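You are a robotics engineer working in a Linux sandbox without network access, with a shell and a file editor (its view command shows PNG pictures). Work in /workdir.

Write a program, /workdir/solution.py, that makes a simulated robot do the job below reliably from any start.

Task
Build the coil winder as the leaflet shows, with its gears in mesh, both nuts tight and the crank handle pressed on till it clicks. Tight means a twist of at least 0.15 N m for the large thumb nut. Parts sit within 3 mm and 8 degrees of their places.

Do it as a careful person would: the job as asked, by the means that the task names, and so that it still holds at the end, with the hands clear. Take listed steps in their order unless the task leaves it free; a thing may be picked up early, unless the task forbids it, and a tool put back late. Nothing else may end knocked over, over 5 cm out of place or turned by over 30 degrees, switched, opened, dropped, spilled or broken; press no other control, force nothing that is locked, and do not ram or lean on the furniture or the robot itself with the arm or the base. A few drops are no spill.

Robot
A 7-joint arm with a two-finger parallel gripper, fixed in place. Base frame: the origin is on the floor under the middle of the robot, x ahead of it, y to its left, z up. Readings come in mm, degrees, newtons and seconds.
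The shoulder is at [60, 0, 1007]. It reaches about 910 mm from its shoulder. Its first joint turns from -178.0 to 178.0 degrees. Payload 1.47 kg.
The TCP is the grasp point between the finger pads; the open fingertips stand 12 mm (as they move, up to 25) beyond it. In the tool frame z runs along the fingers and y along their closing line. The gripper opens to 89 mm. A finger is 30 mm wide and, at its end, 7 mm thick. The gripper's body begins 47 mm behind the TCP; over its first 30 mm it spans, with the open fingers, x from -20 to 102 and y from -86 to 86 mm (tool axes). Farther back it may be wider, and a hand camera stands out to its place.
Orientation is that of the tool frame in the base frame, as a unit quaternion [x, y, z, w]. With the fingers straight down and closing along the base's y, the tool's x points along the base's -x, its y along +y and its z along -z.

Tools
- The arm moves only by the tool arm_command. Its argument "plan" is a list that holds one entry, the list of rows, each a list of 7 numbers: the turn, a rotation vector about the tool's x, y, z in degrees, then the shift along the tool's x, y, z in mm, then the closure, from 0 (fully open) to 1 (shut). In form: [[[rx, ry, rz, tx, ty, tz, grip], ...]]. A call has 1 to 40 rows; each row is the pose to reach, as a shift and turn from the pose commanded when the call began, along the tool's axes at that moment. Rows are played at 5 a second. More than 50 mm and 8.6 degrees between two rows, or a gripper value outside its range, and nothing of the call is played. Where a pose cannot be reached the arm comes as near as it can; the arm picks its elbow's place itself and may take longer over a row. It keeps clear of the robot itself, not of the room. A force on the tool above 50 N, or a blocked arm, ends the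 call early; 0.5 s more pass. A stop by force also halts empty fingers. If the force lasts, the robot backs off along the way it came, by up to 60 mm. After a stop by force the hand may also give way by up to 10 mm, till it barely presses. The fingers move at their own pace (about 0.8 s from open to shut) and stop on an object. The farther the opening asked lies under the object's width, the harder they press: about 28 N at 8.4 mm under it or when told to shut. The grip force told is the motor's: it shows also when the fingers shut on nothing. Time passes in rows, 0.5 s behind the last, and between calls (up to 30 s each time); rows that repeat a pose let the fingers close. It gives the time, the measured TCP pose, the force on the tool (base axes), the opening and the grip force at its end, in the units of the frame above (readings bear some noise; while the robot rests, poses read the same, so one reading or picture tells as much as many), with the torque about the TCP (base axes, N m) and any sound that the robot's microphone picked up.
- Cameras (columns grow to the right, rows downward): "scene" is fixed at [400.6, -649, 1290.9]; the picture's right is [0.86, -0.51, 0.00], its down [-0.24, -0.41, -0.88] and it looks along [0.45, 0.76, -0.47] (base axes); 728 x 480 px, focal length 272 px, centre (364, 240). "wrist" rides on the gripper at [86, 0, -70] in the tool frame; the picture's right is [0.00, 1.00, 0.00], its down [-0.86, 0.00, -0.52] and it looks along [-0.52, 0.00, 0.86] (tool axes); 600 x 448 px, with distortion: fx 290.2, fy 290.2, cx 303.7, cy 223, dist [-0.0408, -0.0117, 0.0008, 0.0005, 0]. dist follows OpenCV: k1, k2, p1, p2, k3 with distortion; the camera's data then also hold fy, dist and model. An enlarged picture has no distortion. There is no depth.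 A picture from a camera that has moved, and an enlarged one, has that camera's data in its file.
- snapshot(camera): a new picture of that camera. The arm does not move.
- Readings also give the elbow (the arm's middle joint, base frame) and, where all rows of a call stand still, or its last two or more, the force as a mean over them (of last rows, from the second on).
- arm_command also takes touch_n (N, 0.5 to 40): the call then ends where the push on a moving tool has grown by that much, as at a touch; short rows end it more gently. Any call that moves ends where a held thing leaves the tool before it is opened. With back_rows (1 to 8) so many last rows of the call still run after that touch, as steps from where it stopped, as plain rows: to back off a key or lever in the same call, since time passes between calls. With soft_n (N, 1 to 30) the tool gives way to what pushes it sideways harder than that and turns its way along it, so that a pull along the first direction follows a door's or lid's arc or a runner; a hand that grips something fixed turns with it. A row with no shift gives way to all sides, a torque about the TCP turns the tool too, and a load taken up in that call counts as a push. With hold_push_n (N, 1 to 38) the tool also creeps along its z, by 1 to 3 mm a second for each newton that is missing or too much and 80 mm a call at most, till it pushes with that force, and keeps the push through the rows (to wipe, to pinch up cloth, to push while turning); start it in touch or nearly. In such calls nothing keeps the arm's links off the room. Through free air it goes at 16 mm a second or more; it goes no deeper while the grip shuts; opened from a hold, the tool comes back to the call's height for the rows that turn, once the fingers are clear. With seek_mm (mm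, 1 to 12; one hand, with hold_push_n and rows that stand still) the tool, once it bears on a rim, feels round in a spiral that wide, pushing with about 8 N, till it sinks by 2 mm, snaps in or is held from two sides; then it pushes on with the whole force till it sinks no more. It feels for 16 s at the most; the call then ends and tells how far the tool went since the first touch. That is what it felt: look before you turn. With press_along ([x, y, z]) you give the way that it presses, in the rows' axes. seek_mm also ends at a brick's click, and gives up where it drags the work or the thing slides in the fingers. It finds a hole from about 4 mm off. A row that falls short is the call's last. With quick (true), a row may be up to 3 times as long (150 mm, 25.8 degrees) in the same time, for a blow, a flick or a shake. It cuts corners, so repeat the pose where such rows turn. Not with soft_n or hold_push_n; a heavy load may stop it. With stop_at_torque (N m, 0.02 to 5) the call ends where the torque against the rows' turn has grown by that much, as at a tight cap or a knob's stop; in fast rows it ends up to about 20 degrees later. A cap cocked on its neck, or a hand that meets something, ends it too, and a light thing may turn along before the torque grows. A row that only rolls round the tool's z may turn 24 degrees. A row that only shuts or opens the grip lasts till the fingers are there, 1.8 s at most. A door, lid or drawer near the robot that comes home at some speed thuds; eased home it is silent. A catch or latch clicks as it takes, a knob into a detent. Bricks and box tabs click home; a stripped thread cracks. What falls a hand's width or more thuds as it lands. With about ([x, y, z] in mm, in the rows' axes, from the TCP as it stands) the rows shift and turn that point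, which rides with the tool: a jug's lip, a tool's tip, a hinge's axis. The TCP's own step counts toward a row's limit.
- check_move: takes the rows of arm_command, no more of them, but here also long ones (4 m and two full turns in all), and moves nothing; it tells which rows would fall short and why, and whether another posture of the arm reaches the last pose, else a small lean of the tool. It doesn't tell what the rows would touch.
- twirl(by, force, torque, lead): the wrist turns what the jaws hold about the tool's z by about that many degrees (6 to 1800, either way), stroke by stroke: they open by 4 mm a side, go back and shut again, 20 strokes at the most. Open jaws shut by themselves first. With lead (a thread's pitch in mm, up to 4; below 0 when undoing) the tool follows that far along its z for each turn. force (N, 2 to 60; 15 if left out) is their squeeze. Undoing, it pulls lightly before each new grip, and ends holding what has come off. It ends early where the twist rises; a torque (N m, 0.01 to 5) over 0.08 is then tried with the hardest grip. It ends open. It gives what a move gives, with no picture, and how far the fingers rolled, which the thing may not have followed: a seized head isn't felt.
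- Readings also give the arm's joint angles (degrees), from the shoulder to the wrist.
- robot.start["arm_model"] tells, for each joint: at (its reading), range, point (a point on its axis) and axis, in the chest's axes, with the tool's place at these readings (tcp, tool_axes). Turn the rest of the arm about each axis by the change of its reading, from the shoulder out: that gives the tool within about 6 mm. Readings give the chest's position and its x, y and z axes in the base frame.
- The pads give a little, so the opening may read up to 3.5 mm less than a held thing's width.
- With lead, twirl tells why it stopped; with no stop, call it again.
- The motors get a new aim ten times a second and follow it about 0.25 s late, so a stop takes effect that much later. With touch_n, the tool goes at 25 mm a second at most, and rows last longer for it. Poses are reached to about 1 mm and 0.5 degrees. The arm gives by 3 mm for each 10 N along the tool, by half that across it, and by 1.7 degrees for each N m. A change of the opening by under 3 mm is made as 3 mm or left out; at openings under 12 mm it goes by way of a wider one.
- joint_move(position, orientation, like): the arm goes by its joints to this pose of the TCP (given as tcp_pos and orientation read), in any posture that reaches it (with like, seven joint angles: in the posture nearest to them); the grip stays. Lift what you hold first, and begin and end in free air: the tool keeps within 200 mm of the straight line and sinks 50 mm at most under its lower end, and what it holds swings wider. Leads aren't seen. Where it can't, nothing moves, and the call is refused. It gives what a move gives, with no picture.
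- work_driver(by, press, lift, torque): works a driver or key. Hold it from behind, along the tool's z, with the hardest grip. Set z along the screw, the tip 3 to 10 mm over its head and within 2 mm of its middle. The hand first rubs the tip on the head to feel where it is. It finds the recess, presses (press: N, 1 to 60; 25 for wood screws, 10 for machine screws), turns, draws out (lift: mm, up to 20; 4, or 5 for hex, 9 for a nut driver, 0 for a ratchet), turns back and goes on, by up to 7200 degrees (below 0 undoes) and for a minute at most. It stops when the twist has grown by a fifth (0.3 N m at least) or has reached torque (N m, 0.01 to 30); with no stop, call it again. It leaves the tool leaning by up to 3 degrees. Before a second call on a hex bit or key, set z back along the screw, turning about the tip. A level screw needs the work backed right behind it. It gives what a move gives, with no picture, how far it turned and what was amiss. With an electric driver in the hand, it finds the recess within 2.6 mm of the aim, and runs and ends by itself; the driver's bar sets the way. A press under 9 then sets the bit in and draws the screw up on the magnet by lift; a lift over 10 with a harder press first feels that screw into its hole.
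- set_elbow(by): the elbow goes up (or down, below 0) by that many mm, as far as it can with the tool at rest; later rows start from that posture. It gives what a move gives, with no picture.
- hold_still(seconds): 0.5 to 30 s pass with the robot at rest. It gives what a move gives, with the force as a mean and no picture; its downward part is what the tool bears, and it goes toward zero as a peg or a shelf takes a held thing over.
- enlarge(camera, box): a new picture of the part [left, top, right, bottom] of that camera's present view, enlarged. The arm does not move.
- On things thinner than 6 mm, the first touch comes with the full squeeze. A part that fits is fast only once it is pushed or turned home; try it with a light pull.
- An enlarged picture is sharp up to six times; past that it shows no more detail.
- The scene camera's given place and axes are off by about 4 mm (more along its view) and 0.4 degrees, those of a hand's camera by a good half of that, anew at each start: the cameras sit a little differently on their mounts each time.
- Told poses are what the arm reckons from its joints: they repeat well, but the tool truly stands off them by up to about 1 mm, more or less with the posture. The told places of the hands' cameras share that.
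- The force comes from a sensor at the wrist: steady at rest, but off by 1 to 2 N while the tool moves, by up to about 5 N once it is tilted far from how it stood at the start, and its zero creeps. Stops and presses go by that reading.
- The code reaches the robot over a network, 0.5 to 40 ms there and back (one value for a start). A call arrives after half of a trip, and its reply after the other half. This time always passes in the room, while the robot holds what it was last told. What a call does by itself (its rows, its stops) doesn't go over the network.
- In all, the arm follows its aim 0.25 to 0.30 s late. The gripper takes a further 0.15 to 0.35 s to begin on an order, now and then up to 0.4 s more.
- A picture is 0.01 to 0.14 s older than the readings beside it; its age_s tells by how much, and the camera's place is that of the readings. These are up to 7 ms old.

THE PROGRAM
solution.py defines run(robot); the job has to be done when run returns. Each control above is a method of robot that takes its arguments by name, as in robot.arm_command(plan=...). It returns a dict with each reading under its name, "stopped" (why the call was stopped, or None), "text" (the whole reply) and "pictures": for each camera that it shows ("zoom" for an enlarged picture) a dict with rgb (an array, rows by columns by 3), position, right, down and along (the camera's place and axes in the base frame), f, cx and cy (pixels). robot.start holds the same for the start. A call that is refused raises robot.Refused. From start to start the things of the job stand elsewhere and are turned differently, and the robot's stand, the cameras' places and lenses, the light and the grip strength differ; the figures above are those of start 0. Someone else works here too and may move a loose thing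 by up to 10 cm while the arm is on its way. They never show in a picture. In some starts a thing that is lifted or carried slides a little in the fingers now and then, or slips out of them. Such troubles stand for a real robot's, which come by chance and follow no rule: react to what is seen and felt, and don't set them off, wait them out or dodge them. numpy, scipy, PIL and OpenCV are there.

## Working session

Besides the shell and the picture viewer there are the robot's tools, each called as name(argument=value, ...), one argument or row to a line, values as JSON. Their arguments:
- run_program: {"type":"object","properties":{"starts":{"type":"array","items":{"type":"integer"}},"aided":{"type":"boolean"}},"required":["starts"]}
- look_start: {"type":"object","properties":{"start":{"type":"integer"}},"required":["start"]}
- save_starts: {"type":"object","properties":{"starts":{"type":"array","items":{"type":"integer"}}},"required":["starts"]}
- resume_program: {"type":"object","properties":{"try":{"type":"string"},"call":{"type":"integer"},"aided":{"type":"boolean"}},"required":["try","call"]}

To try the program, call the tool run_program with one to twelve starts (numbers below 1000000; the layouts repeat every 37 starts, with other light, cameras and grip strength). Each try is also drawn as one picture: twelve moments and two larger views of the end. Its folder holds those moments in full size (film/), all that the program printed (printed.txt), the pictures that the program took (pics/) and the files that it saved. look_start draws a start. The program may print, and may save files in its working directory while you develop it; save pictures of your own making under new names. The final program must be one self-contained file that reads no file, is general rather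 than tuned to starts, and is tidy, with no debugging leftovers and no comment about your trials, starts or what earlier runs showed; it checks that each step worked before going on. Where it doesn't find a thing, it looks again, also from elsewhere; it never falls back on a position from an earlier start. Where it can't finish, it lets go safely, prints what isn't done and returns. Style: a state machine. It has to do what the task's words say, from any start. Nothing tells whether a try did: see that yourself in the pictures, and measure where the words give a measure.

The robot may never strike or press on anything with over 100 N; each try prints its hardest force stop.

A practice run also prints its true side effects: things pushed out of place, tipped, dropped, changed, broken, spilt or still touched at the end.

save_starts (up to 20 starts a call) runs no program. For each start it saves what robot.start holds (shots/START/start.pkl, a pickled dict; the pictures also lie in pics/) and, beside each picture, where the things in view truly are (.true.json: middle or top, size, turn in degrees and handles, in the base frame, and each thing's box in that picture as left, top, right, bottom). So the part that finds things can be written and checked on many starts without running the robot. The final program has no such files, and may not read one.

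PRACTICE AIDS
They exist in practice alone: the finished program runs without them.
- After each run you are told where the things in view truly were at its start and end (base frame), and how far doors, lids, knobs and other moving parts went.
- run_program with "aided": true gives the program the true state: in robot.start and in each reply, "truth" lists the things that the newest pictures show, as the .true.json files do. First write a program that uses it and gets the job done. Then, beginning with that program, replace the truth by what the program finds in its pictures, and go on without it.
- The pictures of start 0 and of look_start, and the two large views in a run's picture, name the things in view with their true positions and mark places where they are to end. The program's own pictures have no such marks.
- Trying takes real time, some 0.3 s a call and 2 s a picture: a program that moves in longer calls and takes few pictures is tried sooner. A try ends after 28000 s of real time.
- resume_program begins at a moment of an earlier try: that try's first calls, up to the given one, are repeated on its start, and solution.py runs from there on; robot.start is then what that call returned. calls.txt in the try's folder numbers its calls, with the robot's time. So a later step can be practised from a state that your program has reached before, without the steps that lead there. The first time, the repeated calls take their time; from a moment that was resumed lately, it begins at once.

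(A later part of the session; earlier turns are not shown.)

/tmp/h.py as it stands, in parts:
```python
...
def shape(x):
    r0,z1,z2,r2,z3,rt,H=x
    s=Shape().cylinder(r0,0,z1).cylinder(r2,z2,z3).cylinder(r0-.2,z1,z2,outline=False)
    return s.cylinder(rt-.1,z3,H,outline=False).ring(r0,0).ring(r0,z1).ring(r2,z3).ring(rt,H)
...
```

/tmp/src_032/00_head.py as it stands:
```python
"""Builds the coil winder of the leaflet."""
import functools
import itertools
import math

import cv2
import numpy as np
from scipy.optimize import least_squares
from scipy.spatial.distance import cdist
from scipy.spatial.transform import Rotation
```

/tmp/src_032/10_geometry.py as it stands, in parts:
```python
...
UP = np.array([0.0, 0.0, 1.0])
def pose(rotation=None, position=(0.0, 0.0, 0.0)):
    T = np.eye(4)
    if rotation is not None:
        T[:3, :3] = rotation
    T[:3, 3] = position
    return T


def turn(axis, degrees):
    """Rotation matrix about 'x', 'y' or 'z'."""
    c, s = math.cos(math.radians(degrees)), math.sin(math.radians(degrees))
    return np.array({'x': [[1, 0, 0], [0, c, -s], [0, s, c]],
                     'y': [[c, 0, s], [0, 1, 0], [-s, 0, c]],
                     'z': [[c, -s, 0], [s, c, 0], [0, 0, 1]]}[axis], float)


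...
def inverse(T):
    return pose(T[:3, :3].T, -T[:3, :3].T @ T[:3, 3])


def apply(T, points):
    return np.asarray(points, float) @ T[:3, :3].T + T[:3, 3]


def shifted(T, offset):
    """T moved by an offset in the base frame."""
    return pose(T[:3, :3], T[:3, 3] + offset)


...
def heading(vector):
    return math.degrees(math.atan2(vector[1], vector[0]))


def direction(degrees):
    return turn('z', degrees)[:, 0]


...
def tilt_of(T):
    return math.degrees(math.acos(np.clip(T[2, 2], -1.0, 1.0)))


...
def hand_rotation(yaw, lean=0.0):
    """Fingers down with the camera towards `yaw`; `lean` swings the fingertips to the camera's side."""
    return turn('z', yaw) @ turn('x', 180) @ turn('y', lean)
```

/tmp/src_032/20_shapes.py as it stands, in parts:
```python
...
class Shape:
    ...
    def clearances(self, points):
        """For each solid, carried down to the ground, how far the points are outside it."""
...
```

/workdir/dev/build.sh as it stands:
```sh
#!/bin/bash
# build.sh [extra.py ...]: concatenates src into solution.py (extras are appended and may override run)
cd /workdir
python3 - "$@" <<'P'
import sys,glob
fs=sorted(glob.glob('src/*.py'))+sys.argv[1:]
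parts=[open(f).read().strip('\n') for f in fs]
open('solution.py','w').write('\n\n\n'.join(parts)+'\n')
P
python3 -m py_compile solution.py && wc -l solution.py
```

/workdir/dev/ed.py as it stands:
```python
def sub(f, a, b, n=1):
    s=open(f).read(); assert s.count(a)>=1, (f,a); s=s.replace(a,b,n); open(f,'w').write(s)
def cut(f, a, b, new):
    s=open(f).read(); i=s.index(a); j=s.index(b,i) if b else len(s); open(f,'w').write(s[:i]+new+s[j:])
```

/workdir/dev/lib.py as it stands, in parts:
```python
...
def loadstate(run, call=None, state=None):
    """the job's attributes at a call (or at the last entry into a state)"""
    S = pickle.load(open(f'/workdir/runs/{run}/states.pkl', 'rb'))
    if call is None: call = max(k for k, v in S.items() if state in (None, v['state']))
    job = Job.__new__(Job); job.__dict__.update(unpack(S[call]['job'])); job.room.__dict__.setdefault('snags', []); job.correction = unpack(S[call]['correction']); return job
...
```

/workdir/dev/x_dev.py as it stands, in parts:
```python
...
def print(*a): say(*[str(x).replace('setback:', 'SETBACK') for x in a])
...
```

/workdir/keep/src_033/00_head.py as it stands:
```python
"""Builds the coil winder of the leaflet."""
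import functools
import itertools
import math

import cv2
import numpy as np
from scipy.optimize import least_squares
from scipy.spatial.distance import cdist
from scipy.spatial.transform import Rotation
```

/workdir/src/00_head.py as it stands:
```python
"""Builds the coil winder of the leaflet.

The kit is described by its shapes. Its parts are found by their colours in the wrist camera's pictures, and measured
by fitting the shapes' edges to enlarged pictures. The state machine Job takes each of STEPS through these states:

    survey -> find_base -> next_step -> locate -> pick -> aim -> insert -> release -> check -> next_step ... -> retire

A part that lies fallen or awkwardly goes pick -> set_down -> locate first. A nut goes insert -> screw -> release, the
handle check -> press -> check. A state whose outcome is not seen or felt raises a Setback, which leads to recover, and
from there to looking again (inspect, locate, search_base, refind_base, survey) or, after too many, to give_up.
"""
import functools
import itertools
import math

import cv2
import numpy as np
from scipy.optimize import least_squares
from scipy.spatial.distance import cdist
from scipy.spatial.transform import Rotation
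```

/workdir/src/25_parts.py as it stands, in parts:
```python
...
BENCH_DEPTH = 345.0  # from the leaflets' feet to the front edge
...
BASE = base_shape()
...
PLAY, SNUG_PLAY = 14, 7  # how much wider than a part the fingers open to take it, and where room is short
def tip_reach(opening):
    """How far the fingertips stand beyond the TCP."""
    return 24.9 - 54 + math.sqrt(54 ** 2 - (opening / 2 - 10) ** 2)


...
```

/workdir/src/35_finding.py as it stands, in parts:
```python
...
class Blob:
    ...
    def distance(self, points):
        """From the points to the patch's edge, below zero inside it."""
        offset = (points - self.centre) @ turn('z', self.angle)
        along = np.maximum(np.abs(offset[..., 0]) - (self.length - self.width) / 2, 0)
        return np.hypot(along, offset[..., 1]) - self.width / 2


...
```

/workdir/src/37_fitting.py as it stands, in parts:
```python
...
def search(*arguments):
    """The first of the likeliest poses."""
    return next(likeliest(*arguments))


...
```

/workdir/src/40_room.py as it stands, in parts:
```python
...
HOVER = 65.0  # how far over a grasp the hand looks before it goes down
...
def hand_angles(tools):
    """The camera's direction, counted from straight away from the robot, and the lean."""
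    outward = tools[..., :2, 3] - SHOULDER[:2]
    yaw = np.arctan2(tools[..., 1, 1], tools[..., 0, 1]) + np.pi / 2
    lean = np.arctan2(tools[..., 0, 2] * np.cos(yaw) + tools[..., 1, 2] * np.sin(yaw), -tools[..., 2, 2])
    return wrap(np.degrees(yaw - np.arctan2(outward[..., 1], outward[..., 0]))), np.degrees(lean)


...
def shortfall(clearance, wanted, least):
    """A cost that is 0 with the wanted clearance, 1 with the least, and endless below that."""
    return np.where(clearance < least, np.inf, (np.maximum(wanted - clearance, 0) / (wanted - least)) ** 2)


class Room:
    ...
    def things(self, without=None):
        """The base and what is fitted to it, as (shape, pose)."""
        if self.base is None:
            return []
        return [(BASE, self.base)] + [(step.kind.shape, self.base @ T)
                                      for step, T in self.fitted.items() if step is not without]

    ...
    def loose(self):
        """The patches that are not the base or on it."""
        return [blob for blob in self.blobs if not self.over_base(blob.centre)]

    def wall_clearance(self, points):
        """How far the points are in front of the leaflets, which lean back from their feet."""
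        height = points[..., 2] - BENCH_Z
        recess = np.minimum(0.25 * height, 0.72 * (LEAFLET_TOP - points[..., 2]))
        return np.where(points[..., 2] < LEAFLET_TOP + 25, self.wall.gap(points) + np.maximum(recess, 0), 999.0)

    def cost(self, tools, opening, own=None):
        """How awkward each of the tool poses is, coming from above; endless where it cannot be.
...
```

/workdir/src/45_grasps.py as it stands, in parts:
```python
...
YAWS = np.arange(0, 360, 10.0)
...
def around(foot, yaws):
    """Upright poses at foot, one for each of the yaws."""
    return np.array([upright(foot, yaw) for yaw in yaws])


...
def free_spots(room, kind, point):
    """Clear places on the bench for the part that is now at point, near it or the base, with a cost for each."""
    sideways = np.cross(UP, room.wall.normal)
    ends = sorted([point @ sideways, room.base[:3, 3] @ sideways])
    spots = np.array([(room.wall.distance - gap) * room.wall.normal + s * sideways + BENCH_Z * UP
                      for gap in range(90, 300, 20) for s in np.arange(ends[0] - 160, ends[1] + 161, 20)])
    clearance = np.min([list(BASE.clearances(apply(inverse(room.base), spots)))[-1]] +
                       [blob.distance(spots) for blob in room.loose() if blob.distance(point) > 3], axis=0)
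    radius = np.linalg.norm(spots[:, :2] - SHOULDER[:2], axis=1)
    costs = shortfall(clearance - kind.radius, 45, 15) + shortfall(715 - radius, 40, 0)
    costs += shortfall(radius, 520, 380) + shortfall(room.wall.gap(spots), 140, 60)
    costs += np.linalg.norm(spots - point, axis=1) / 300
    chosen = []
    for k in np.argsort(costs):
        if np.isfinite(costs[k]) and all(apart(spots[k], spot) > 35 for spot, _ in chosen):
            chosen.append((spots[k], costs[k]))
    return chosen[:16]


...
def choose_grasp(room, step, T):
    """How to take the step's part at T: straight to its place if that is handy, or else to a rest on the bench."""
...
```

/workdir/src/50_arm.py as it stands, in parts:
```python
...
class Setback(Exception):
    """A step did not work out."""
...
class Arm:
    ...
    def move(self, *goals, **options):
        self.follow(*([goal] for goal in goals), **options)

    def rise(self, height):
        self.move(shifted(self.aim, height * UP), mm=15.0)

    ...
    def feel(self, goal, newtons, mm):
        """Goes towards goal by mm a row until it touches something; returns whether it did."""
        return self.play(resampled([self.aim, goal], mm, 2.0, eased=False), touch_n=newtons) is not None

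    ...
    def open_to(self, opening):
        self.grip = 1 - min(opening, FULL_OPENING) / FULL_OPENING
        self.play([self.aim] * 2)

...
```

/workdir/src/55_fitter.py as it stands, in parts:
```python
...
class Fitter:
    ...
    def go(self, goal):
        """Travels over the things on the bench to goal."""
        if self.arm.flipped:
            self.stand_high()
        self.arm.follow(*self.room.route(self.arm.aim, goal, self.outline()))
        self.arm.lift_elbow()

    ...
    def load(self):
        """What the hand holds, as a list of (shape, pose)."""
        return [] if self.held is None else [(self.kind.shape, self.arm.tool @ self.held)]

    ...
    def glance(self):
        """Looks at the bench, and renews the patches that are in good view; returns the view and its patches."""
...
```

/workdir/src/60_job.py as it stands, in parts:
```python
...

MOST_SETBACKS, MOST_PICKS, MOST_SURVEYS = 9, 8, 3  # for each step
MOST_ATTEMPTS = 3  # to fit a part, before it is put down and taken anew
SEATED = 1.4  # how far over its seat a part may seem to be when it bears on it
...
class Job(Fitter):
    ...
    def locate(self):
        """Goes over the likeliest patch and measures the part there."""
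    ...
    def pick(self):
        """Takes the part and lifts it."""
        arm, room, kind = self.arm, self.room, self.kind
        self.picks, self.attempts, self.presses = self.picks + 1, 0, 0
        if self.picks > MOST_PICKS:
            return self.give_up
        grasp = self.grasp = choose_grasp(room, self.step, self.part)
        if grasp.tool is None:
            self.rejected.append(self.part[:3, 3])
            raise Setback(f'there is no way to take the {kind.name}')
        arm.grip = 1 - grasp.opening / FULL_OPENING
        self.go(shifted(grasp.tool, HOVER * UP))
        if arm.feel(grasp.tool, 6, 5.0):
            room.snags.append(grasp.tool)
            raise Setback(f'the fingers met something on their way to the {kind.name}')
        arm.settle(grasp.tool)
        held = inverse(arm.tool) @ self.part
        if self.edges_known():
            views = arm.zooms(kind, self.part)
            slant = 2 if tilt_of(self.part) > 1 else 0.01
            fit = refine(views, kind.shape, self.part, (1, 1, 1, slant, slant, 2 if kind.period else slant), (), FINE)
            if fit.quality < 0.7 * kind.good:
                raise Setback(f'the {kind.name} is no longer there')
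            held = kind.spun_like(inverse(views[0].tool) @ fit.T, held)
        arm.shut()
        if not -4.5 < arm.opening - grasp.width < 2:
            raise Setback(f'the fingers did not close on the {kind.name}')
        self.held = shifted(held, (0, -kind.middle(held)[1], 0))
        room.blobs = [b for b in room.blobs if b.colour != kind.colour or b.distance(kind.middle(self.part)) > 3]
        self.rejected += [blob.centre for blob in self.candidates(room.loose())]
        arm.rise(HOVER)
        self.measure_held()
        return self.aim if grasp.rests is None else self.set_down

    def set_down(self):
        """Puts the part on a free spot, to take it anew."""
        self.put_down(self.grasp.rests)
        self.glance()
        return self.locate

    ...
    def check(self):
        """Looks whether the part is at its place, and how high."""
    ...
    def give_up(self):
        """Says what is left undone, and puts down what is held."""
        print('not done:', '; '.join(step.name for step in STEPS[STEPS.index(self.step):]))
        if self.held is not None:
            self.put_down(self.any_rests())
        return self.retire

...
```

View /tmp/m1.png

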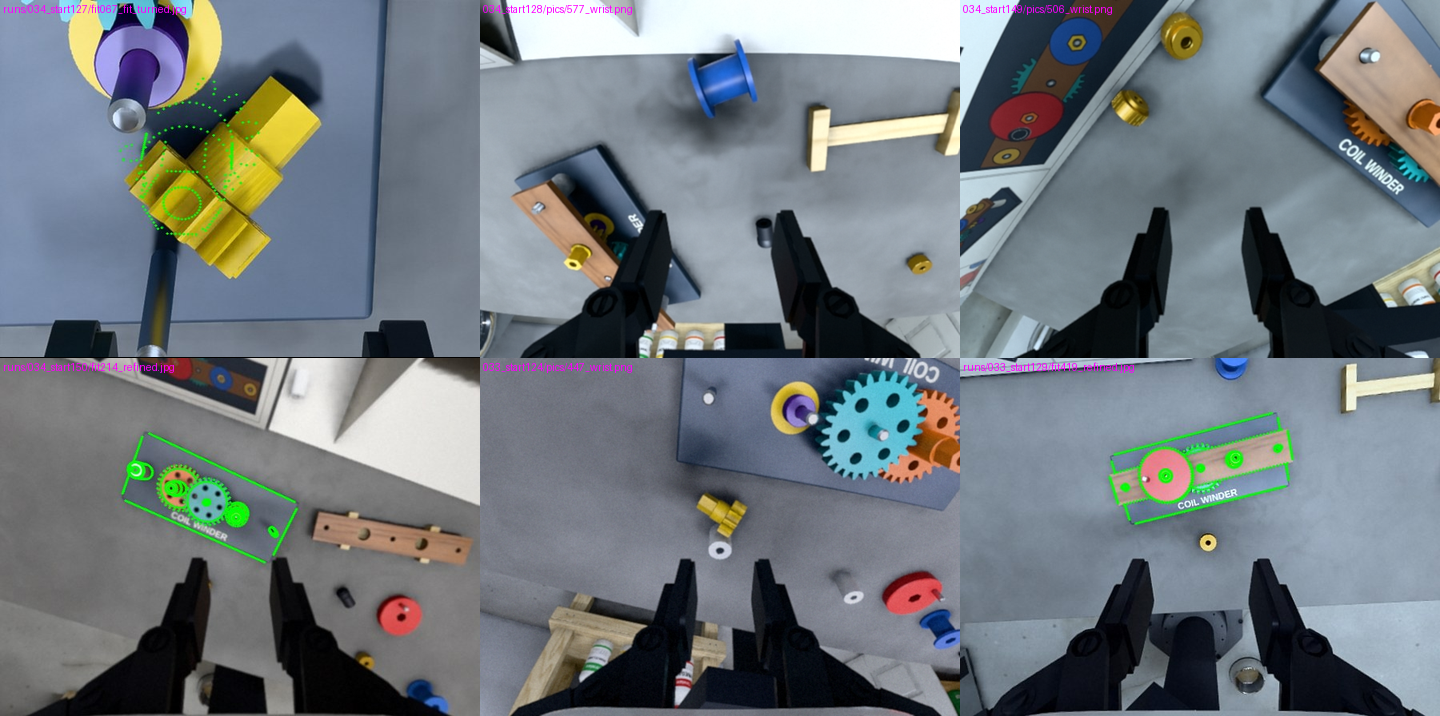

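```bash
cd /workdir && cp -r src keep/src_034 && python3 - <<'P'
exec(open('dev/ed.py').read())
R, G, F, J = 'src/40_room.py', 'src/45_grasps.py', 'src/55_fitter.py', 'src/60_job.py'
sub(R, '''    def wall_clearance(self, points):''', '''    def clearance(self, points, own):
        """How far the points are from the base, what is on it, and the patches other than the one at own."""
        return np.min([gap for shape, T in self.things() for gap in shape.clearances(apply(inverse(T), points))] +
                      [blob.distance(points) for blob in self.loose() if blob.distance(own) > 3], axis=0)

    def wall_clearance(self, points):''')
cut(G, "    clearance = np.min([list(BASE", "    radius = np.linalg", "")
sub(G, "shortfall(clearance - kind.radius, 45, 15)", "shortfall(room.clearance(spots, point) - kind.radius, 45, 15)")
open(G, 'a').write('''

def way_out(room, kind, T):
    """A tool pose with the shut fingertips on top of the part at T, or None, and the shift that draws it clear."""
    hull, middle = apply(T, kind.hull), kind.middle(T)
    top = hull[hull[:, 2] > hull[:, 2].max() - 1].mean(0)
    shifts = np.array([40 * direction(yaw) for yaw in YAWS])
    paths = np.r_[middle[:2], top[2]] + shifts[:, None] * [[0.25], [0.5], [1.0]]
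    gap = room.wall.gap(paths)
    freedom = np.sqrt(np.clip([room.clearance(paths, middle), gap - 10, BENCH_DEPTH - gap - 10], 0, 60))
    shift, holds = shifts[freedom.sum((0, 2)).argmax()], []
    for lean, roll in itertools.product((-25, -12, 0, 12, 25, 35), (-25, -12, 0, 12, 25)):
        rotation = turn('x', roll) @ hand_rotation(0, lean)
        corners = apply(pose(rotation), list(itertools.product((-15, 15), (-7, 7), [tip_reach(0)])))
        holds.append(pose(rotation, -corners[corners[:, 2] < corners[:, 2].min() + 1].mean(0)))
    tools = np.concatenate([around(top, YAWS) @ hold for hold in holds])
    costs = sum(room.cost(pose(None, share * shift) @ tools, 0, middle) for share in (0, 0.5, 1))
    costs += 40 * (1 + tools[:, 2, 2])
    return tools[costs.argmin()] if np.isfinite(costs.min()) else None, shift
''')
sub(J, '''        if grasp.tool is None:
            self.rejected.append(self.part[:3, 3])
            raise Setback(f'there is no way to take the {kind.name}')
''', '''        if grasp.tool is None or len(room.snags) >= MOST_SNAGS:
            return self.drag
''')
sub(J, '''    def set_down(self):''', '''    def drag(self):
        """Draws a part that is hemmed in into the open, under the shut fingertips."""
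        arm, room, kind = self.arm, self.room, self.kind
        room.snags = []
        tool, shift = way_out(room, kind, self.part)
        if tool is None:
            self.rejected.append(kind.middle(self.part))
            raise Setback(f'there is no way to take the {kind.name}')
        arm.grip = 1.0
        self.go(shifted(tool, HOVER * UP))
        if not arm.feel(shifted(tool, 7 * UP), 6, 5.0) and arm.feel(shifted(tool, -5 * UP), 2.5, 0.8):
            arm.move(shifted(arm.aim, -1.2 * UP))
            arm.feel(shifted(arm.aim, shift), 12, 4.0)
        arm.rise(HOVER)
        arm.open_to(kind.width + PLAY)
        self.glance()
        return self.locate

    def set_down(self):''')
sub(J, "MOST_SETBACKS, MOST_PICKS, MOST_SURVEYS = 9, 8, 3  # for each step\n", "MOST_SETBACKS, MOST_PICKS, MOST_SURVEYS = 9, 12, 3  # for each step\nMOST_SNAGS = 2  # of the fingers on their way to a part, before it is drawn clear\n")
sub(J, "        self.held = shifted(held, (0, -kind.middle(held)[1], 0))\n", "        self.held, room.snags = shifted(held, (0, -kind.middle(held)[1], 0)), []\n")
sub('src/00_head.py', '''A part that lies fallen or awkwardly goes pick -> set_down -> locate first. A nut goes insert -> screw -> release, the
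handle check -> press -> check. A state whose outcome is not seen or felt raises a Setback, which leads to recover, and
from there to looking again (inspect, locate, search_base, refind_base, survey) or, after too many, to give_up.
''', '''A part that lies fallen or awkwardly goes pick -> set_down -> locate first, one that is hemmed in pick -> drag -> locate.
A nut goes insert -> screw -> release, the handle check -> press -> check. A state whose outcome is not seen or felt
raises a Setback, which leads to recover, and from there to looking again (inspect, locate, search_base, refind_base,
survey) or, after too many, to give_up.
''')
P
dev/build.sh; cat dev/resume.py; grep -n 'def loadstate' -A14 dev/lib.py; grep '^== .* pick' runs/033_start124/log.txt | tail -9 | head -3;  grep '^== .* pick' runs/034_start128/log.txt | tail -8 | head -1; grep '^== .* pick' runs/034_start149/log.txt | tail -6
```

```text
2150 solution.py
# resume.py runfolder call [state] -> writes dev/x_resume.py
import sys,pickle,base64
s=pickle.load(open(f'/workdir/runs/{sys.argv[1]}/states.pkl','rb'))[int(sys.argv[2])]
if len(sys.argv)>3: s['state']=sys.argv[3]
open('/workdir/dev/x_resume.py','w').write('RESUME = %r\n'%base64.b64encode(pickle.dumps(s)).decode()); print(s['state'])
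36:def loadstate(run, call=None, state=None):
37-    """the job's attributes at a call (or at the last entry into a state)"""
38-    S = pickle.load(open(f'/workdir/runs/{run}/states.pkl', 'rb'))
39-    if call is None: call = max(k for k, v in S.items() if state in (None, v['state']))
40-    job = Job.__new__(Job); job.__dict__.update(unpack(S[call]['job'])); job.room.__dict__.setdefault('snags', []); job.correction = unpack(S[call]['correction']); return job
41-def say(*a): pass
== call 261 t=476.3 pick the yellow gear on the riser
== call 294 t=532.7 pick the yellow gear on the riser
== call 310 t=572.3 pick the yellow gear on the riser
== call 476 t=919.3 pick the bobbin on the yellow gear
== call 285 t=455.8 pick the nut at the orange end
== call 312 t=494.9 pick the nut at the orange end
== call 386 t=652.0 pick the nut at the orange end
== call 393 t=665.5 pick the nut at the orange end
== call 446 t=777.6 pick the nut at the orange end
== call 453 t=791.2 pick the nut at the orange end
```

```bash
cd /workdir && cat > /tmp/t.py <<'P'
exec(open('/workdir/dev/lib.py').read())
import time
for run, call in (('033_start124', 294), ('034_start128', 476), ('034_start149', 386), ('034_start149', 393), ('034_start149', 446), ('034_start127', 141), ('033_start129', 1071)):
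    job = loadstate(run, call); t=time.time()
    g = choose_grasp(job.room, job.step, job.part)
    tool, shift = way_out(job.room, job.kind, job.part)
    m = job.kind.middle(job.part)
    print(run, call, job.kind.name, 'grasp', round(g.cost,1), 'gap', job.room.wall.gap(m).round(), 'wall dir', round(heading(job.room.wall.normal)), 'shift dir', round(heading(shift)), None if tool is None else (np.round(hand_angles(tool)), round(180-tilt_of(tool)), job.room.cost([tool], 0, m).round(1)), round(time.time()-t,1))
P
python3 /tmp/t.py
```

```text
033_start124 294 yellow gear grasp 22.5 gap 186.0 wall dir 0 shift dir 100 (array([57.,  0.]), 0, array([0.1])) 2.7
034_start128 476 bobbin grasp inf gap 17.0 wall dir -1 shift dir 170 (array([-128.,    0.]), 25, array([1.7])) 1.6
034_start149 386 nut grasp inf gap 14.0 wall dir 45 shift dir -130 (array([123.,  13.]), 28, array([2.8])) 1.1
034_start149 393 nut grasp inf gap 19.0 wall dir 45 shift dir -150 (array([119.,  13.]), 28, array([1.3])) 1.0
034_start149 446 nut grasp inf gap 14.0 wall dir 45 shift dir -140 None 1.1
034_start127 141 yellow gear grasp inf gap 104.0 wall dir 0 shift dir -30 (array([48.,  0.]), 0, array([0.5])) 0.8
033_start129 1071 bobbin grasp inf gap 13.0 wall dir 47 shift dir -150 (array([121.,   0.]), 25, array([2.3])) 0.6
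```

```bash
cd /workdir && cat > dev/multi.py <<'P'
# multi.py run:call:state ... -> dev/x_resume.py choosing the saved state by the start's time; stops at the next aim
import sys,pickle,base64,re
R={}
for a in sys.argv[1:]:
    run,call,state=a.split(':')
    s=pickle.load(open(f'/workdir/runs/{run}/states.pkl','rb'))[int(call)]; s['state']=state
    t=float(re.search(rf'== call {call} t=([\d.]+)',open(f'/workdir/runs/{run}/log.txt').read())[1])
    R[t]=base64.b64encode(pickle.dumps(s)).decode()
open('/workdir/dev/x_resume.py','w').write('RESUMES = %r\n'%R+'''_begin = begin
def begin(robot):
    global RESUME
    RESUME = RESUMES[min(RESUMES, key=lambda t: abs(t - robot.start['time_s']))]
    r, job, state = _begin(robot); job.rejected = []; job.setbacks = job.surveys = 0; job.picks = 1
    return r, job, state
STOP = lambda job, state: state.__name__ == 'aim'
''')
P
python3 dev/multi.py 033_start124:294:pick 034_start128:476:pick 034_start149:386:pick 034_start127:141:pick 033_start129:1071:pick && dev/build.sh dev/x_dev.py dev/x_resume.py; for r in 033_start124:294 034_start128:476 034_start149:386 034_start127:141 033_start129:1071; do grep -h "^ *${r#*:}\b" runs/${r%:*}/calls.txt | cut -c1-80; done
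```

```text
2248 solution.py
294 532.7 s enlarge
476 919.5 s enlarge
386 652.0 s enlarge
141 219.4 s enlarge
1071 1993.3 s enlarge
```

resume_program(
  try="033_start124",
  call=294,
  aided=true,
)

```text
start 124: the program ran to its end; ended at 702 s after 72 calls; force stops 0; side effects: cw pinion is still touched; picture: runs/035_start124/film.png
truly, at the start (base frame, mm): winder base middle [628.0, 270.0, 755.0], turned 100.0 degrees; orange crank gear middle [468.0, 242.0, 752.0], turned 10.0 degrees; teal double gear middle [537.0, 459.0, 741.0], turned -85.0 degrees; yellow spindle gear middle [443.0, 499.0, 746.0], turned -173.0 degrees; walnut top plate middle [664.0, -43.0, 745.0], turned -94.0 degrees; white pillar middle [515.0, 316.0, 743.0], turned 31.0 degrees; white pillar middle [504.0, 178.0, 743.0], turned 15.0 degrees; red hand wheel middle [513.0, 94.0, 743.0], turned -33.0 degrees; blue bobbin middle [483.0, 12.0, 746.0], turned 166.0 degrees; large thumb nut middle [549.0, -2.0, 737.0], turned 85.0 degrees; large thumb nut middle [560.0, -154.0, 737.0], turned -101.0 degrees; black crank handle middle [435.0, -132.0, 739.0], turned 167.0 degrees
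truly, at the end (base frame, mm): winder base middle [628.0, 270.0, 755.0], turned 100.0 degrees; orange crank gear middle [635.0, 232.0, 766.0], turned 35.0 degrees; teal double gear middle [628.0, 270.0, 754.0], turned -179.0 degrees; purple riser middle [621.0, 308.0, 750.0], turned -41.0 degrees; yellow spindle gear middle [496.0, 389.0, 811.0], turned -168.0 degrees; walnut top plate middle [664.0, -43.0, 745.0], turned -94.0 degrees; white pillar middle [513.0, 315.0, 743.0], turned 29.0 degrees; white pillar middle [504.0, 178.0, 743.0], turned 15.0 degrees; red hand wheel middle [513.0, 94.0, 743.0], turned -33.0 degrees; blue bobbin middle [483.0, 12.0, 746.0], turned 166.0 degrees; large thumb nut middle [549.0, -2.0, 737.0], turned 85.0 degrees; large thumb nut middle [560.0, -154.0, 737.0], turned -101.0 degrees; black crank handle middle [435.0, -132.0, 739.0], turned 167.0 degrees; winder leaflet middle [819.0, 440.0, 863.0], turned -90.0 degrees
```

resume_program(
  try="034_start128",
  call=476,
  aided=true,
)

```text
start 128: the program ran to its end; ended at 1054 s after 55 calls; force stops 0; side effects: cw bobbin is still touched; picture: runs/036_start128/film.png
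truly, at the start (base frame, mm): winder base middle [547.0, 190.0, 755.0], turned 19.0 degrees; orange crank gear middle [503.0, 522.0, 752.0], turned -174.0 degrees; teal double gear middle [608.0, 599.0, 741.0], turned 178.0 degrees; purple riser middle [584.0, 365.0, 736.0], turned -143.0 degrees; yellow spindle gear middle [602.0, 492.0, 746.0], turned -38.0 degrees; walnut top plate middle [672.0, -42.0, 745.0], turned -82.0 degrees; white pillar middle [410.0, 411.0, 743.0], turned -79.0 degrees; white pillar middle [676.0, 321.0, 743.0], turned 139.0 degrees; red hand wheel middle [444.0, 349.0, 743.0], turned -78.0 degrees; blue bobbin middle [601.0, 34.0, 746.0], turned -91.0 degrees; large thumb nut middle [527.0, 9.0, 737.0], turned -154.0 degrees; large thumb nut middle [575.0, -21.0, 737.0], turned 20.0 degrees; black crank handle middle [536.0, 68.0, 739.0], turned 107.0 degrees; plate rest middle [672.0, -42.0, 736.0], turned -82.0 degrees; red fuse middle [589.0, -270.0, 747.0], turned -90.0 degrees; nylon standoff middle [470.0, -305.0, 736.0], turned -90.0 degrees
truly, at the end (base frame, mm): winder base middle [547.0, 190.0, 755.0], turned 19.0 degrees; orange crank gear middle [511.0, 178.0, 766.0], turned 140.0 degrees; teal double gear middle [547.0, 191.0, 754.0], turned -59.0 degrees; yellow spindle gear middle [583.0, 203.0, 772.0], turned -47.0 degrees; walnut top plate middle [547.0, 191.0, 771.0], turned 19.0 degrees; red hand wheel middle [511.0, 178.0, 789.0], turned -100.0 degrees; blue bobbin middle [499.0, 71.0, 812.0], turned -122.0 degrees; large thumb nut middle [529.0, 8.0, 737.0], turned -153.0 degrees; large thumb nut middle [515.0, -140.0, 737.0], turned -39.0 degrees; black crank handle middle [569.0, 45.0, 739.0], turned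 106.0 degrees; plate rest middle [673.0, -42.0, 736.0], turned -82.0 degrees; turntable leaflet middle [821.0, 15.0, 863.0], turned 90.0 degrees; stepper driver middle [641.0, -284.0, 749.0], turned -90.0 degrees; stepper driver middle [641.0, -328.0, 749.0], turned -90.0 degrees; yellow relay middle [589.0, -350.0, 750.0], turned -90.0 degrees; grey parts caddy middle [615.0, -350.0, 737.0], turned -90.0 degrees
```

resume_program(
  try="034_start149",
  call=386,
  aided=true,
)

```text
start 149: the program ran to its end; ended at 880 s after 95 calls; force stops 0; side effects: cw nut0 is still touched; picture: runs/037_start149/film.png
truly, at the start (base frame, mm): winder base middle [510.0, 204.0, 755.0], turned -123.0 degrees; orange crank gear middle [187.0, 451.0, 752.0], turned 42.0 degrees; teal double gear middle [444.0, 320.0, 741.0], turned 26.0 degrees; purple riser middle [329.0, 507.0, 736.0], turned -166.0 degrees; yellow spindle gear middle [315.0, 455.0, 746.0], turned -113.0 degrees; walnut top plate middle [729.0, 125.0, 745.0], turned -41.0 degrees; white pillar middle [333.0, 343.0, 743.0], turned 89.0 degrees; white pillar middle [516.0, 378.0, 743.0], turned -94.0 degrees; red hand wheel middle [642.0, 94.0, 743.0], turned 139.0 degrees; blue bobbin middle [570.0, 39.0, 746.0], turned -63.0 degrees; large thumb nut middle [422.0, 406.0, 737.0], turned -16.0 degrees; large thumb nut middle [600.0, -47.0, 737.0], turned 169.0 degrees; black crank handle middle [702.0, 49.0, 739.0], turned 118.0 degrees; winder leaflet middle [512.0, 572.0, 863.0], turned -46.0 degrees
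truly, at the end (base frame, mm): winder base middle [511.0, 204.0, 755.0], turned -123.0 degrees; orange crank gear middle [532.0, 236.0, 766.0], turned -4.0 degrees; teal double gear middle [511.0, 204.0, 754.0], turned -23.0 degrees; yellow spindle gear middle [490.0, 172.0, 772.0], turned -132.0 degrees; walnut top plate middle [511.0, 204.0, 771.0], turned 57.0 degrees; white pillar middle [462.0, 131.0, 755.0], turned 55.0 degrees; white pillar middle [559.0, 278.0, 755.0], turned -97.0 degrees; red hand wheel middle [642.0, 94.0, 743.0], turned 139.0 degrees; blue bobbin middle [570.0, 39.0, 746.0], turned -63.0 degrees; large thumb nut middle [445.0, 318.0, 802.0], turned 158.0 degrees; large thumb nut middle [522.0, 397.0, 741.0], turned 42.0 degrees; black crank handle middle [702.0, 49.0, 739.0], turned 118.0 degrees; winder leaflet middle [512.0, 572.0, 863.0], turned -46.0 degrees; plate rest middle [729.0, 124.0, 736.0], turned -41.0 degrees; turntable leaflet middle [818.0, 273.0, 863.0], turned 135.0 degrees
```

resume_program(
  try="034_start127",
  call=141,
  aided=true,
)

```text
start 127: the program ran to its end; ended at 448 s after 97 calls; force stops 0; side effects: cw pinion is still touched; picture: runs/038_start127/film.png
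truly, at the start (base frame, mm): winder base middle [612.0, 288.0, 755.0], turned -98.0 degrees; orange crank gear middle [448.0, 574.0, 752.0], turned 155.0 degrees; teal double gear middle [640.0, 572.0, 741.0], turned 88.0 degrees; purple riser middle [441.0, 218.0, 736.0], turned 149.0 degrees; yellow spindle gear middle [470.0, 472.0, 746.0], turned -43.0 degrees; walnut top plate middle [629.0, -50.0, 745.0], turned -91.0 degrees; white pillar middle [644.0, 124.0, 743.0], turned 27.0 degrees; white pillar middle [449.0, 423.0, 743.0], turned -32.0 degrees; red hand wheel middle [549.0, 67.0, 743.0], turned -112.0 degrees; blue bobbin middle [429.0, 10.0, 746.0], turned 136.0 degrees; large thumb nut middle [511.0, 284.0, 737.0], turned 159.0 degrees; large thumb nut middle [501.0, -29.0, 737.0], turned -178.0 degrees; black crank handle middle [532.0, -126.0, 739.0], turned -134.0 degrees; plate rest middle [629.0, -50.0, 736.0], turned -91.0 degrees; red fuse middle [589.0, -270.0, 747.0], turned -90.0 degrees; nylon standoff middle [470.0, -305.0, 736.0], turned -90.0 degrees
truly, at the end (base frame, mm): winder base middle [612.0, 288.0, 755.0], turned -98.0 degrees; orange crank gear middle [618.0, 326.0, 766.0], turned 141.0 degrees; teal double gear middle [612.0, 288.0, 754.0], turned 103.0 degrees; purple riser middle [607.0, 250.0, 750.0], turned 120.0 degrees; yellow spindle gear middle [462.0, 394.0, 812.0], turned 5.0 degrees; walnut top plate middle [629.0, -50.0, 745.0], turned -91.0 degrees; white pillar middle [644.0, 124.0, 743.0], turned 27.0 degrees; white pillar middle [449.0, 423.0, 743.0], turned -32.0 degrees; red hand wheel middle [549.0, 67.0, 743.0], turned -112.0 degrees; blue bobbin middle [429.0, 10.0, 746.0], turned 136.0 degrees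; large thumb nut middle [511.0, 284.0, 737.0], turned 159.0 degrees; large thumb nut middle [501.0, -29.0, 737.0], turned -178.0 degrees; black crank handle middle [532.0, -126.0, 739.0], turned -134.0 degrees; winder leaflet middle [819.0, 440.0, 863.0], turned -90.0 degrees
```

```bash
cd /workdir; for r in 035_start124 036_start128 037_start149 038_start127; do echo "== $r: $(grep '^==' runs/$r/log.txt | awk '{printf "%s ", $5}')"; grep SETB runs/$r/log.txt; awk '/^==/{p=($5=="drag")} p' runs/$r/log.txt | grep 'touch_n\|TRUTH' | sed 's/ M=.*q=\[[^]]*\]//' | cut -c1-150 | tail -9; done
```

```text
== 035_start124: pick recover locate pick recover locate pick drag locate pick set_down locate pick 
SETBACK the fingers met something on their way to the yellow gear
SETBACK the fingers met something on their way to the yellow gear
  #328  {'touch_n': 6} rows=12 t=623.9 p=[538.0, 313.3, 789.2] F=[-0.4, 0.2, -0.2] 
  #329  {'touch_n': 2.5} rows=15 t=626.9 p=[537.6, 313.1, 782.7] F=[-0.1, 0.0, 0.7] stopped in row 13: the force on the tool changed by as much as was
  TRUTH yellow spindle gear [536.0, 334.0, 741.0] yaw 162.0 tilt 109
  #331  {'touch_n': 12} rows=10 t=630.5 p=[517.2, 348.0, 781.0] F=[-0.1, -0.1, -0.1] 
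== 036_start128: pick drag locate pick drag locate pick drag locate pick set_down locate pick 
  #481  {'touch_n': 12} rows=11 t=940.5 p=[666.8, 94.2, 786.7] F=[0.5, -0.4, 0.4] 
  #489  {'touch_n': 6} rows=12 t=964.9 p=[692.1, 92.4, 800.5] F=[0.0, 0.0, 0.7] 
  #490  {'touch_n': 2.5} rows=16 t=968.6 p=[692.3, 92.6, 791.3] F=[0.0, -0.2, 1.3] stopped in row 16: the force on the tool changed by as much as was 
  TRUTH blue bobbin [672.0, 92.0, 749.0] yaw 179.0 tilt 90
  #492  {'touch_n': 12} rows=10 t=972.3 p=[651.7, 92.2, 790.6] F=[-0.1, -0.4, 0.6] 
  #500  {'touch_n': 6} rows=12 t=989.7 p=[673.9, 91.8, 799.4] F=[0.2, -0.3, 0.5] 
  #501  {'touch_n': 2.5} rows=15 t=993.1 p=[674.7, 92.0, 791.5] F=[0.0, -0.3, 1.3] stopped in row 14: the force on the tool changed by as much as was 
  #503  {'touch_n': 12} rows=10 t=996.8 p=[643.6, 65.5, 789.6] F=[0.2, -0.4, 0.7] 
  TRUTH blue bobbin [655.0, 85.0, 749.0] yaw -174.0 tilt 90
== 037_start149: pick drag locate locate pick drag locate locate pick drag locate pick set_down locate pick set_down locate pick 
  #389  {'touch_n': 6} rows=12 t=660.6 p=[558.7, 369.6, 784.0] F=[-0.3, -0.3, -0.2] 
  #390  {'touch_n': 2.5} rows=16 t=664.4 p=[559.3, 369.5, 771.4] F=[-0.4, -0.4, -0.2] 
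  #409  {'touch_n': 6} rows=12 t=715.0 p=[514.1, 400.2, 786.0] F=[-0.2, -0.4, -0.3] 
  #410  {'touch_n': 2.5} rows=15 t=718.3 p=[514.0, 400.4, 778.0] F=[-0.1, -0.4, 0.0] stopped in row 14: the force on the tool changed by as much as wa
  TRUTH large thumb nut [522.0, 397.0, 741.0] yaw 42.0 tilt 90
  #412  {'touch_n': 12} rows=10 t=721.8 p=[478.5, 380.6, 776.6] F=[-0.3, -0.1, -0.6] 
  #426  {'touch_n': 6} rows=12 t=763.5 p=[568.8, 358.7, 777.1] F=[-0.2, -0.3, -0.6] 
  #427  {'touch_n': 2.5} rows=16 t=766.5 p=[568.6, 357.8, 769.0] F=[-0.6, -0.4, -0.4] stopped in row 13: the force on the tool changed by as much as w
  #429  {'touch_n': 12} rows=11 t=770.1 p=[534.8, 337.8, 769.1] F=[0.4, 0.5, 2.3] 
== 038_start127: pick drag locate locate locate locate locate locate search_base pick set_down locate pick set_down recover locate pick 
SETBACK the arm stopped on its way: stopped in row 27: the held thing left the tool; the commanded pose is now the measured one
  TRUTH red hand wheel [549.0, 67.0, 743.0] yaw -112.0 tilt 0
  TRUTH blue bobbin [429.0, 10.0, 746.0] yaw 136.0 tilt 0
  TRUTH large thumb nut [511.0, 284.0, 737.0] yaw 159.0 tilt 0
  TRUTH large thumb nut [501.0, -29.0, 737.0] yaw -178.0 tilt 0
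  TRUTH black crank handle [532.0, -126.0, 739.0] yaw -134.0 tilt 87
  #143  {'touch_n': 6} rows=12 t=228.3 p=[611.0, 219.3, 800.9] F=[-0.2, -0.1, -0.3] 
  #144  {'touch_n': 2.5} rows=16 t=230.9 p=[611.0, 219.3, 795.0] F=[-0.2, 0.0, 0.0] stopped in row 11: the force on the tool changed by as much as was
  TRUTH yellow spindle gear [632.0, 222.0, 753.0] yaw -60.0 tilt 109
  #146  {'touch_n': 12} rows=11 t=234.6 p=[645.5, 198.9, 793.4] F=[-0.4, -0.1, -0.4] 
```

```bash
cd /workdir && python3 - <<'P'
exec(open('dev/ed.py').read())
cut('src/00_head.py', 'A part that lies fallen', '"""\nimport', '''A part that lies fallen or awkwardly goes pick -> set_down -> locate first, and one that is hemmed in goes
pick -> drag -> locate. A nut goes insert -> screw -> release, the handle check -> press -> check. A state whose
outcome is not seen or felt raises a Setback, which leads to recover, and from there to looking again (inspect, locate,
search_base, refind_base, survey) or, after too many, to give_up.
''')
P
dev/build.sh && awk 'length>120{print FILENAME": "FNR": "length}' solution.py; grep -n 'say(\|open(\|truth' solution.py; cp -r src keep/src_039; cp solution.py keep/solution_039.py; md5sum solution.py; tail -n 330 solution.py | head -175
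```

```text
2150 solution.py
7d85f3810eeca4c4e3080a0012cefbe2  solution.py
SEATED = 1.4  # how far over its seat a part may seem to be when it bears on it
HARDEST_PRESS = 47.0  # N


class Job(Fitter):
    """The state machine: each state is a method that returns the next one, or None at the end."""

    def advance(self, state):
        """Runs a state; a refused call and a fit that degenerates are setbacks like any other."""
        try:
            return state()
        except (Setback, self.robot.Refused, ValueError) as trouble:
            print(f'setback: {trouble}')
            self.setbacks += 1
            if state in (self.give_up, self.retire):
                return self.retire if state == self.give_up else None
            return self.recover if self.setbacks <= MOST_SETBACKS else self.give_up

    # ------------------------------------------------------------ states: finding and fetching

    def survey(self):
        """Looks over the whole bench from high up, from other places each time."""
        arm, room = self.arm, self.room
        arm.grip = 0.0
        self.stand_high()
        views = []
        for radius, azimuth, lean in SURVEY:
            arm.move(survey_pose(radius - 25 * self.surveys, azimuth + (0, 12, -12)[self.surveys % 3], lean))
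            views.append(arm.view())
        if self.surveys:
            self.rejected = []
        self.surveys += 1
        room.wall = room.wall or find_wall(views)
        room.blobs = merge_blobs([blob for view in views for blob in find_blobs(view, room.wall, room.things())])
        return self.find_base if room.base is None else self.locate

    def find_base(self):
        """Measures the base, and with it how the camera sits on the hand."""
        arm, room = self.arm, self.room
        for guess in base_guesses(room.blobs):
            middle = apply(guess, (0, 0, 20))
            tool = room.cleared(hand_at(middle + 90 * UP, 0, 0), np.array([135 * direction(a) for a in YAWS]), 0)
            over = max(0.0, stretch(tool) - LONGEST + 15)
            position = tool[:3, 3] - over * direction(heading(middle - SHOULDER))
            views = []
            for twist in (-110, 0, 110):
                self.go(hand_at(position, twist, 0))
                views.append(arm.zoom(middle, 65))
            correction, fit = calibrate(views, guess)
            if fit.quality > 0.6:
                arm.correction, room.base = correction, upright(fit.T[:3, 3], yaw_of(fit.T))
                return self.next_step
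        return self.survey if self.surveys < MOST_SURVEYS else self.give_up

    def refind_base(self):
        """Looks for the base from high up, after it has been moved."""
        self.overlook_base()
        self.track_base(120, 40)
        self.base_lost = False
        return self.recover

    def next_step(self):
        """Begins the first of the steps that are not done."""
        left = [step for step in STEPS if step not in self.room.fitted]
        if not left:
            print('the coil winder is built')
            return self.retire
        self.begin(left[0])
        return self.locate

    def locate(self):
        """Goes over the likeliest patch and measures the part there."""
        arm, room, kind = self.arm, self.room, self.kind
        blobs = self.candidates(room.loose())
        if not blobs and self.surveys >= MOST_SURVEYS:
            return self.give_up
        if not blobs:
            return self.search_base if self.picks else self.survey
        expected = blobs[0]
        arm.grip = 1 - (kind.width + PLAY) / FULL_OPENING
        grasp = direct_grasp(room, self.step, upright(expected.centre + 12 * UP * (kind is PLATE)))
        self.go(shifted(grasp.tool, HOVER * UP) if grasp.cost < 12 else self.viewpoint(expected.centre + HOVER * UP))
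        self.part = self.identify(expected, *self.glance())
        if self.part is None:
            self.rejected.append(expected.centre)
            return self.locate
        return self.pick

    def search_base(self):
        """Looks whether the part has fallen onto the base, and measures it there."""
        arm, room, kind = self.arm, self.room, self.kind
        self.overlook_base()
        self.track_base()
        view = arm.zoom(room.base[:3, 3] + 20 * UP, 125)
        blobs = [blob for level in room.levels() for blob in find_blobs(view, room.wall, room.alike(kind), level)
                 if room.over_base(blob.centre)]
        for blob in self.candidates(blobs)[:4]:
            self.go(self.viewpoint(blob.centre + HOVER * UP))
            view = arm.view()
            self.part = self.identify(blob, view, find_blobs(view, room.wall, room.alike(kind), blob.centre[2]))
            if self.part is not None:
                return self.pick
        return self.survey

    def pick(self):
        """Takes the part and lifts it."""
        arm, room, kind = self.arm, self.room, self.kind
        self.picks, self.attempts, self.presses = self.picks + 1, 0, 0
        if self.picks > MOST_PICKS:
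            return self.give_up
        grasp = self.grasp = choose_grasp(room, self.step, self.part)
        if grasp.tool is None or len(room.snags) >= MOST_SNAGS:
            return self.drag
        arm.grip = 1 - grasp.opening / FULL_OPENING
        self.go(shifted(grasp.tool, HOVER * UP))
        if arm.feel(grasp.tool, 6, 5.0):
            room.snags.append(grasp.tool)
            raise Setback(f'the fingers met something on their way to the {kind.name}')
        arm.settle(grasp.tool)
        held = inverse(arm.tool) @ self.part
        if self.edges_known():
            views = arm.zooms(kind, self.part)
            slant = 2 if tilt_of(self.part) > 1 else 0.01
            fit = refine(views, kind.shape, self.part, (1, 1, 1, slant, slant, 2 if kind.period else slant), (), FINE)
            if fit.quality < 0.7 * kind.good:
                raise Setback(f'the {kind.name} is no longer there')
            held = kind.spun_like(inverse(views[0].tool) @ fit.T, held)
        arm.shut()
        if not -4.5 < arm.opening - grasp.width < 2:
            raise Setback(f'the fingers did not close on the {kind.name}')
        self.held, room.snags = shifted(held, (0, -kind.middle(held)[1], 0)), []
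        room.blobs = [b for b in room.blobs if b.colour != kind.colour or b.distance(kind.middle(self.part)) > 3]
        self.rejected += [blob.centre for blob in self.candidates(room.loose())]
        arm.rise(HOVER)
        self.measure_held()
        return self.aim if grasp.rests is None else self.set_down

    def drag(self):
        """Draws a part that is hemmed in into the open, under the shut fingertips."""
        arm, room, kind = self.arm, self.room, self.kind
        room.snags = []
        tool, shift = way_out(room, kind, self.part)
        if tool is None:
            self.rejected.append(kind.middle(self.part))
            raise Setback(f'there is no way to take the {kind.name}')
        arm.grip = 1.0
        self.go(shifted(tool, HOVER * UP))
        if not arm.feel(shifted(tool, 7 * UP), 6, 5.0) and arm.feel(shifted(tool, -5 * UP), 2.5, 0.8):
            arm.move(shifted(arm.aim, -1.2 * UP))
            arm.feel(shifted(arm.aim, shift), 12, 4.0)
        arm.rise(HOVER)
        arm.open_to(kind.width + PLAY)
        self.glance()
        return self.locate

    def set_down(self):
        """Puts the part on a free spot, to take it anew."""
        self.put_down(self.grasp.rests)
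        self.glance()
        return self.locate

    # ------------------------------------------------------------ states: fitting

    def aim(self):
        """Brings the part to just over its place."""
        arm, room, step = self.arm, self.room, self.step
        seat = self.handiest(*room.seats(step))
        if step.kind is NUT:
            tools, cost = stroke(room, seat[:3, 3], inverse(self.held))
            seat = tools[0] @ self.held if np.isfinite(cost) else seat
        self.seat, self.hold, self.looks = seat, inverse(self.held), 1
        self.go(self.lookout(seat))
        self.measure_held()
        self.track_base()
        if not step.mate or step.mate.x != step.x:
```

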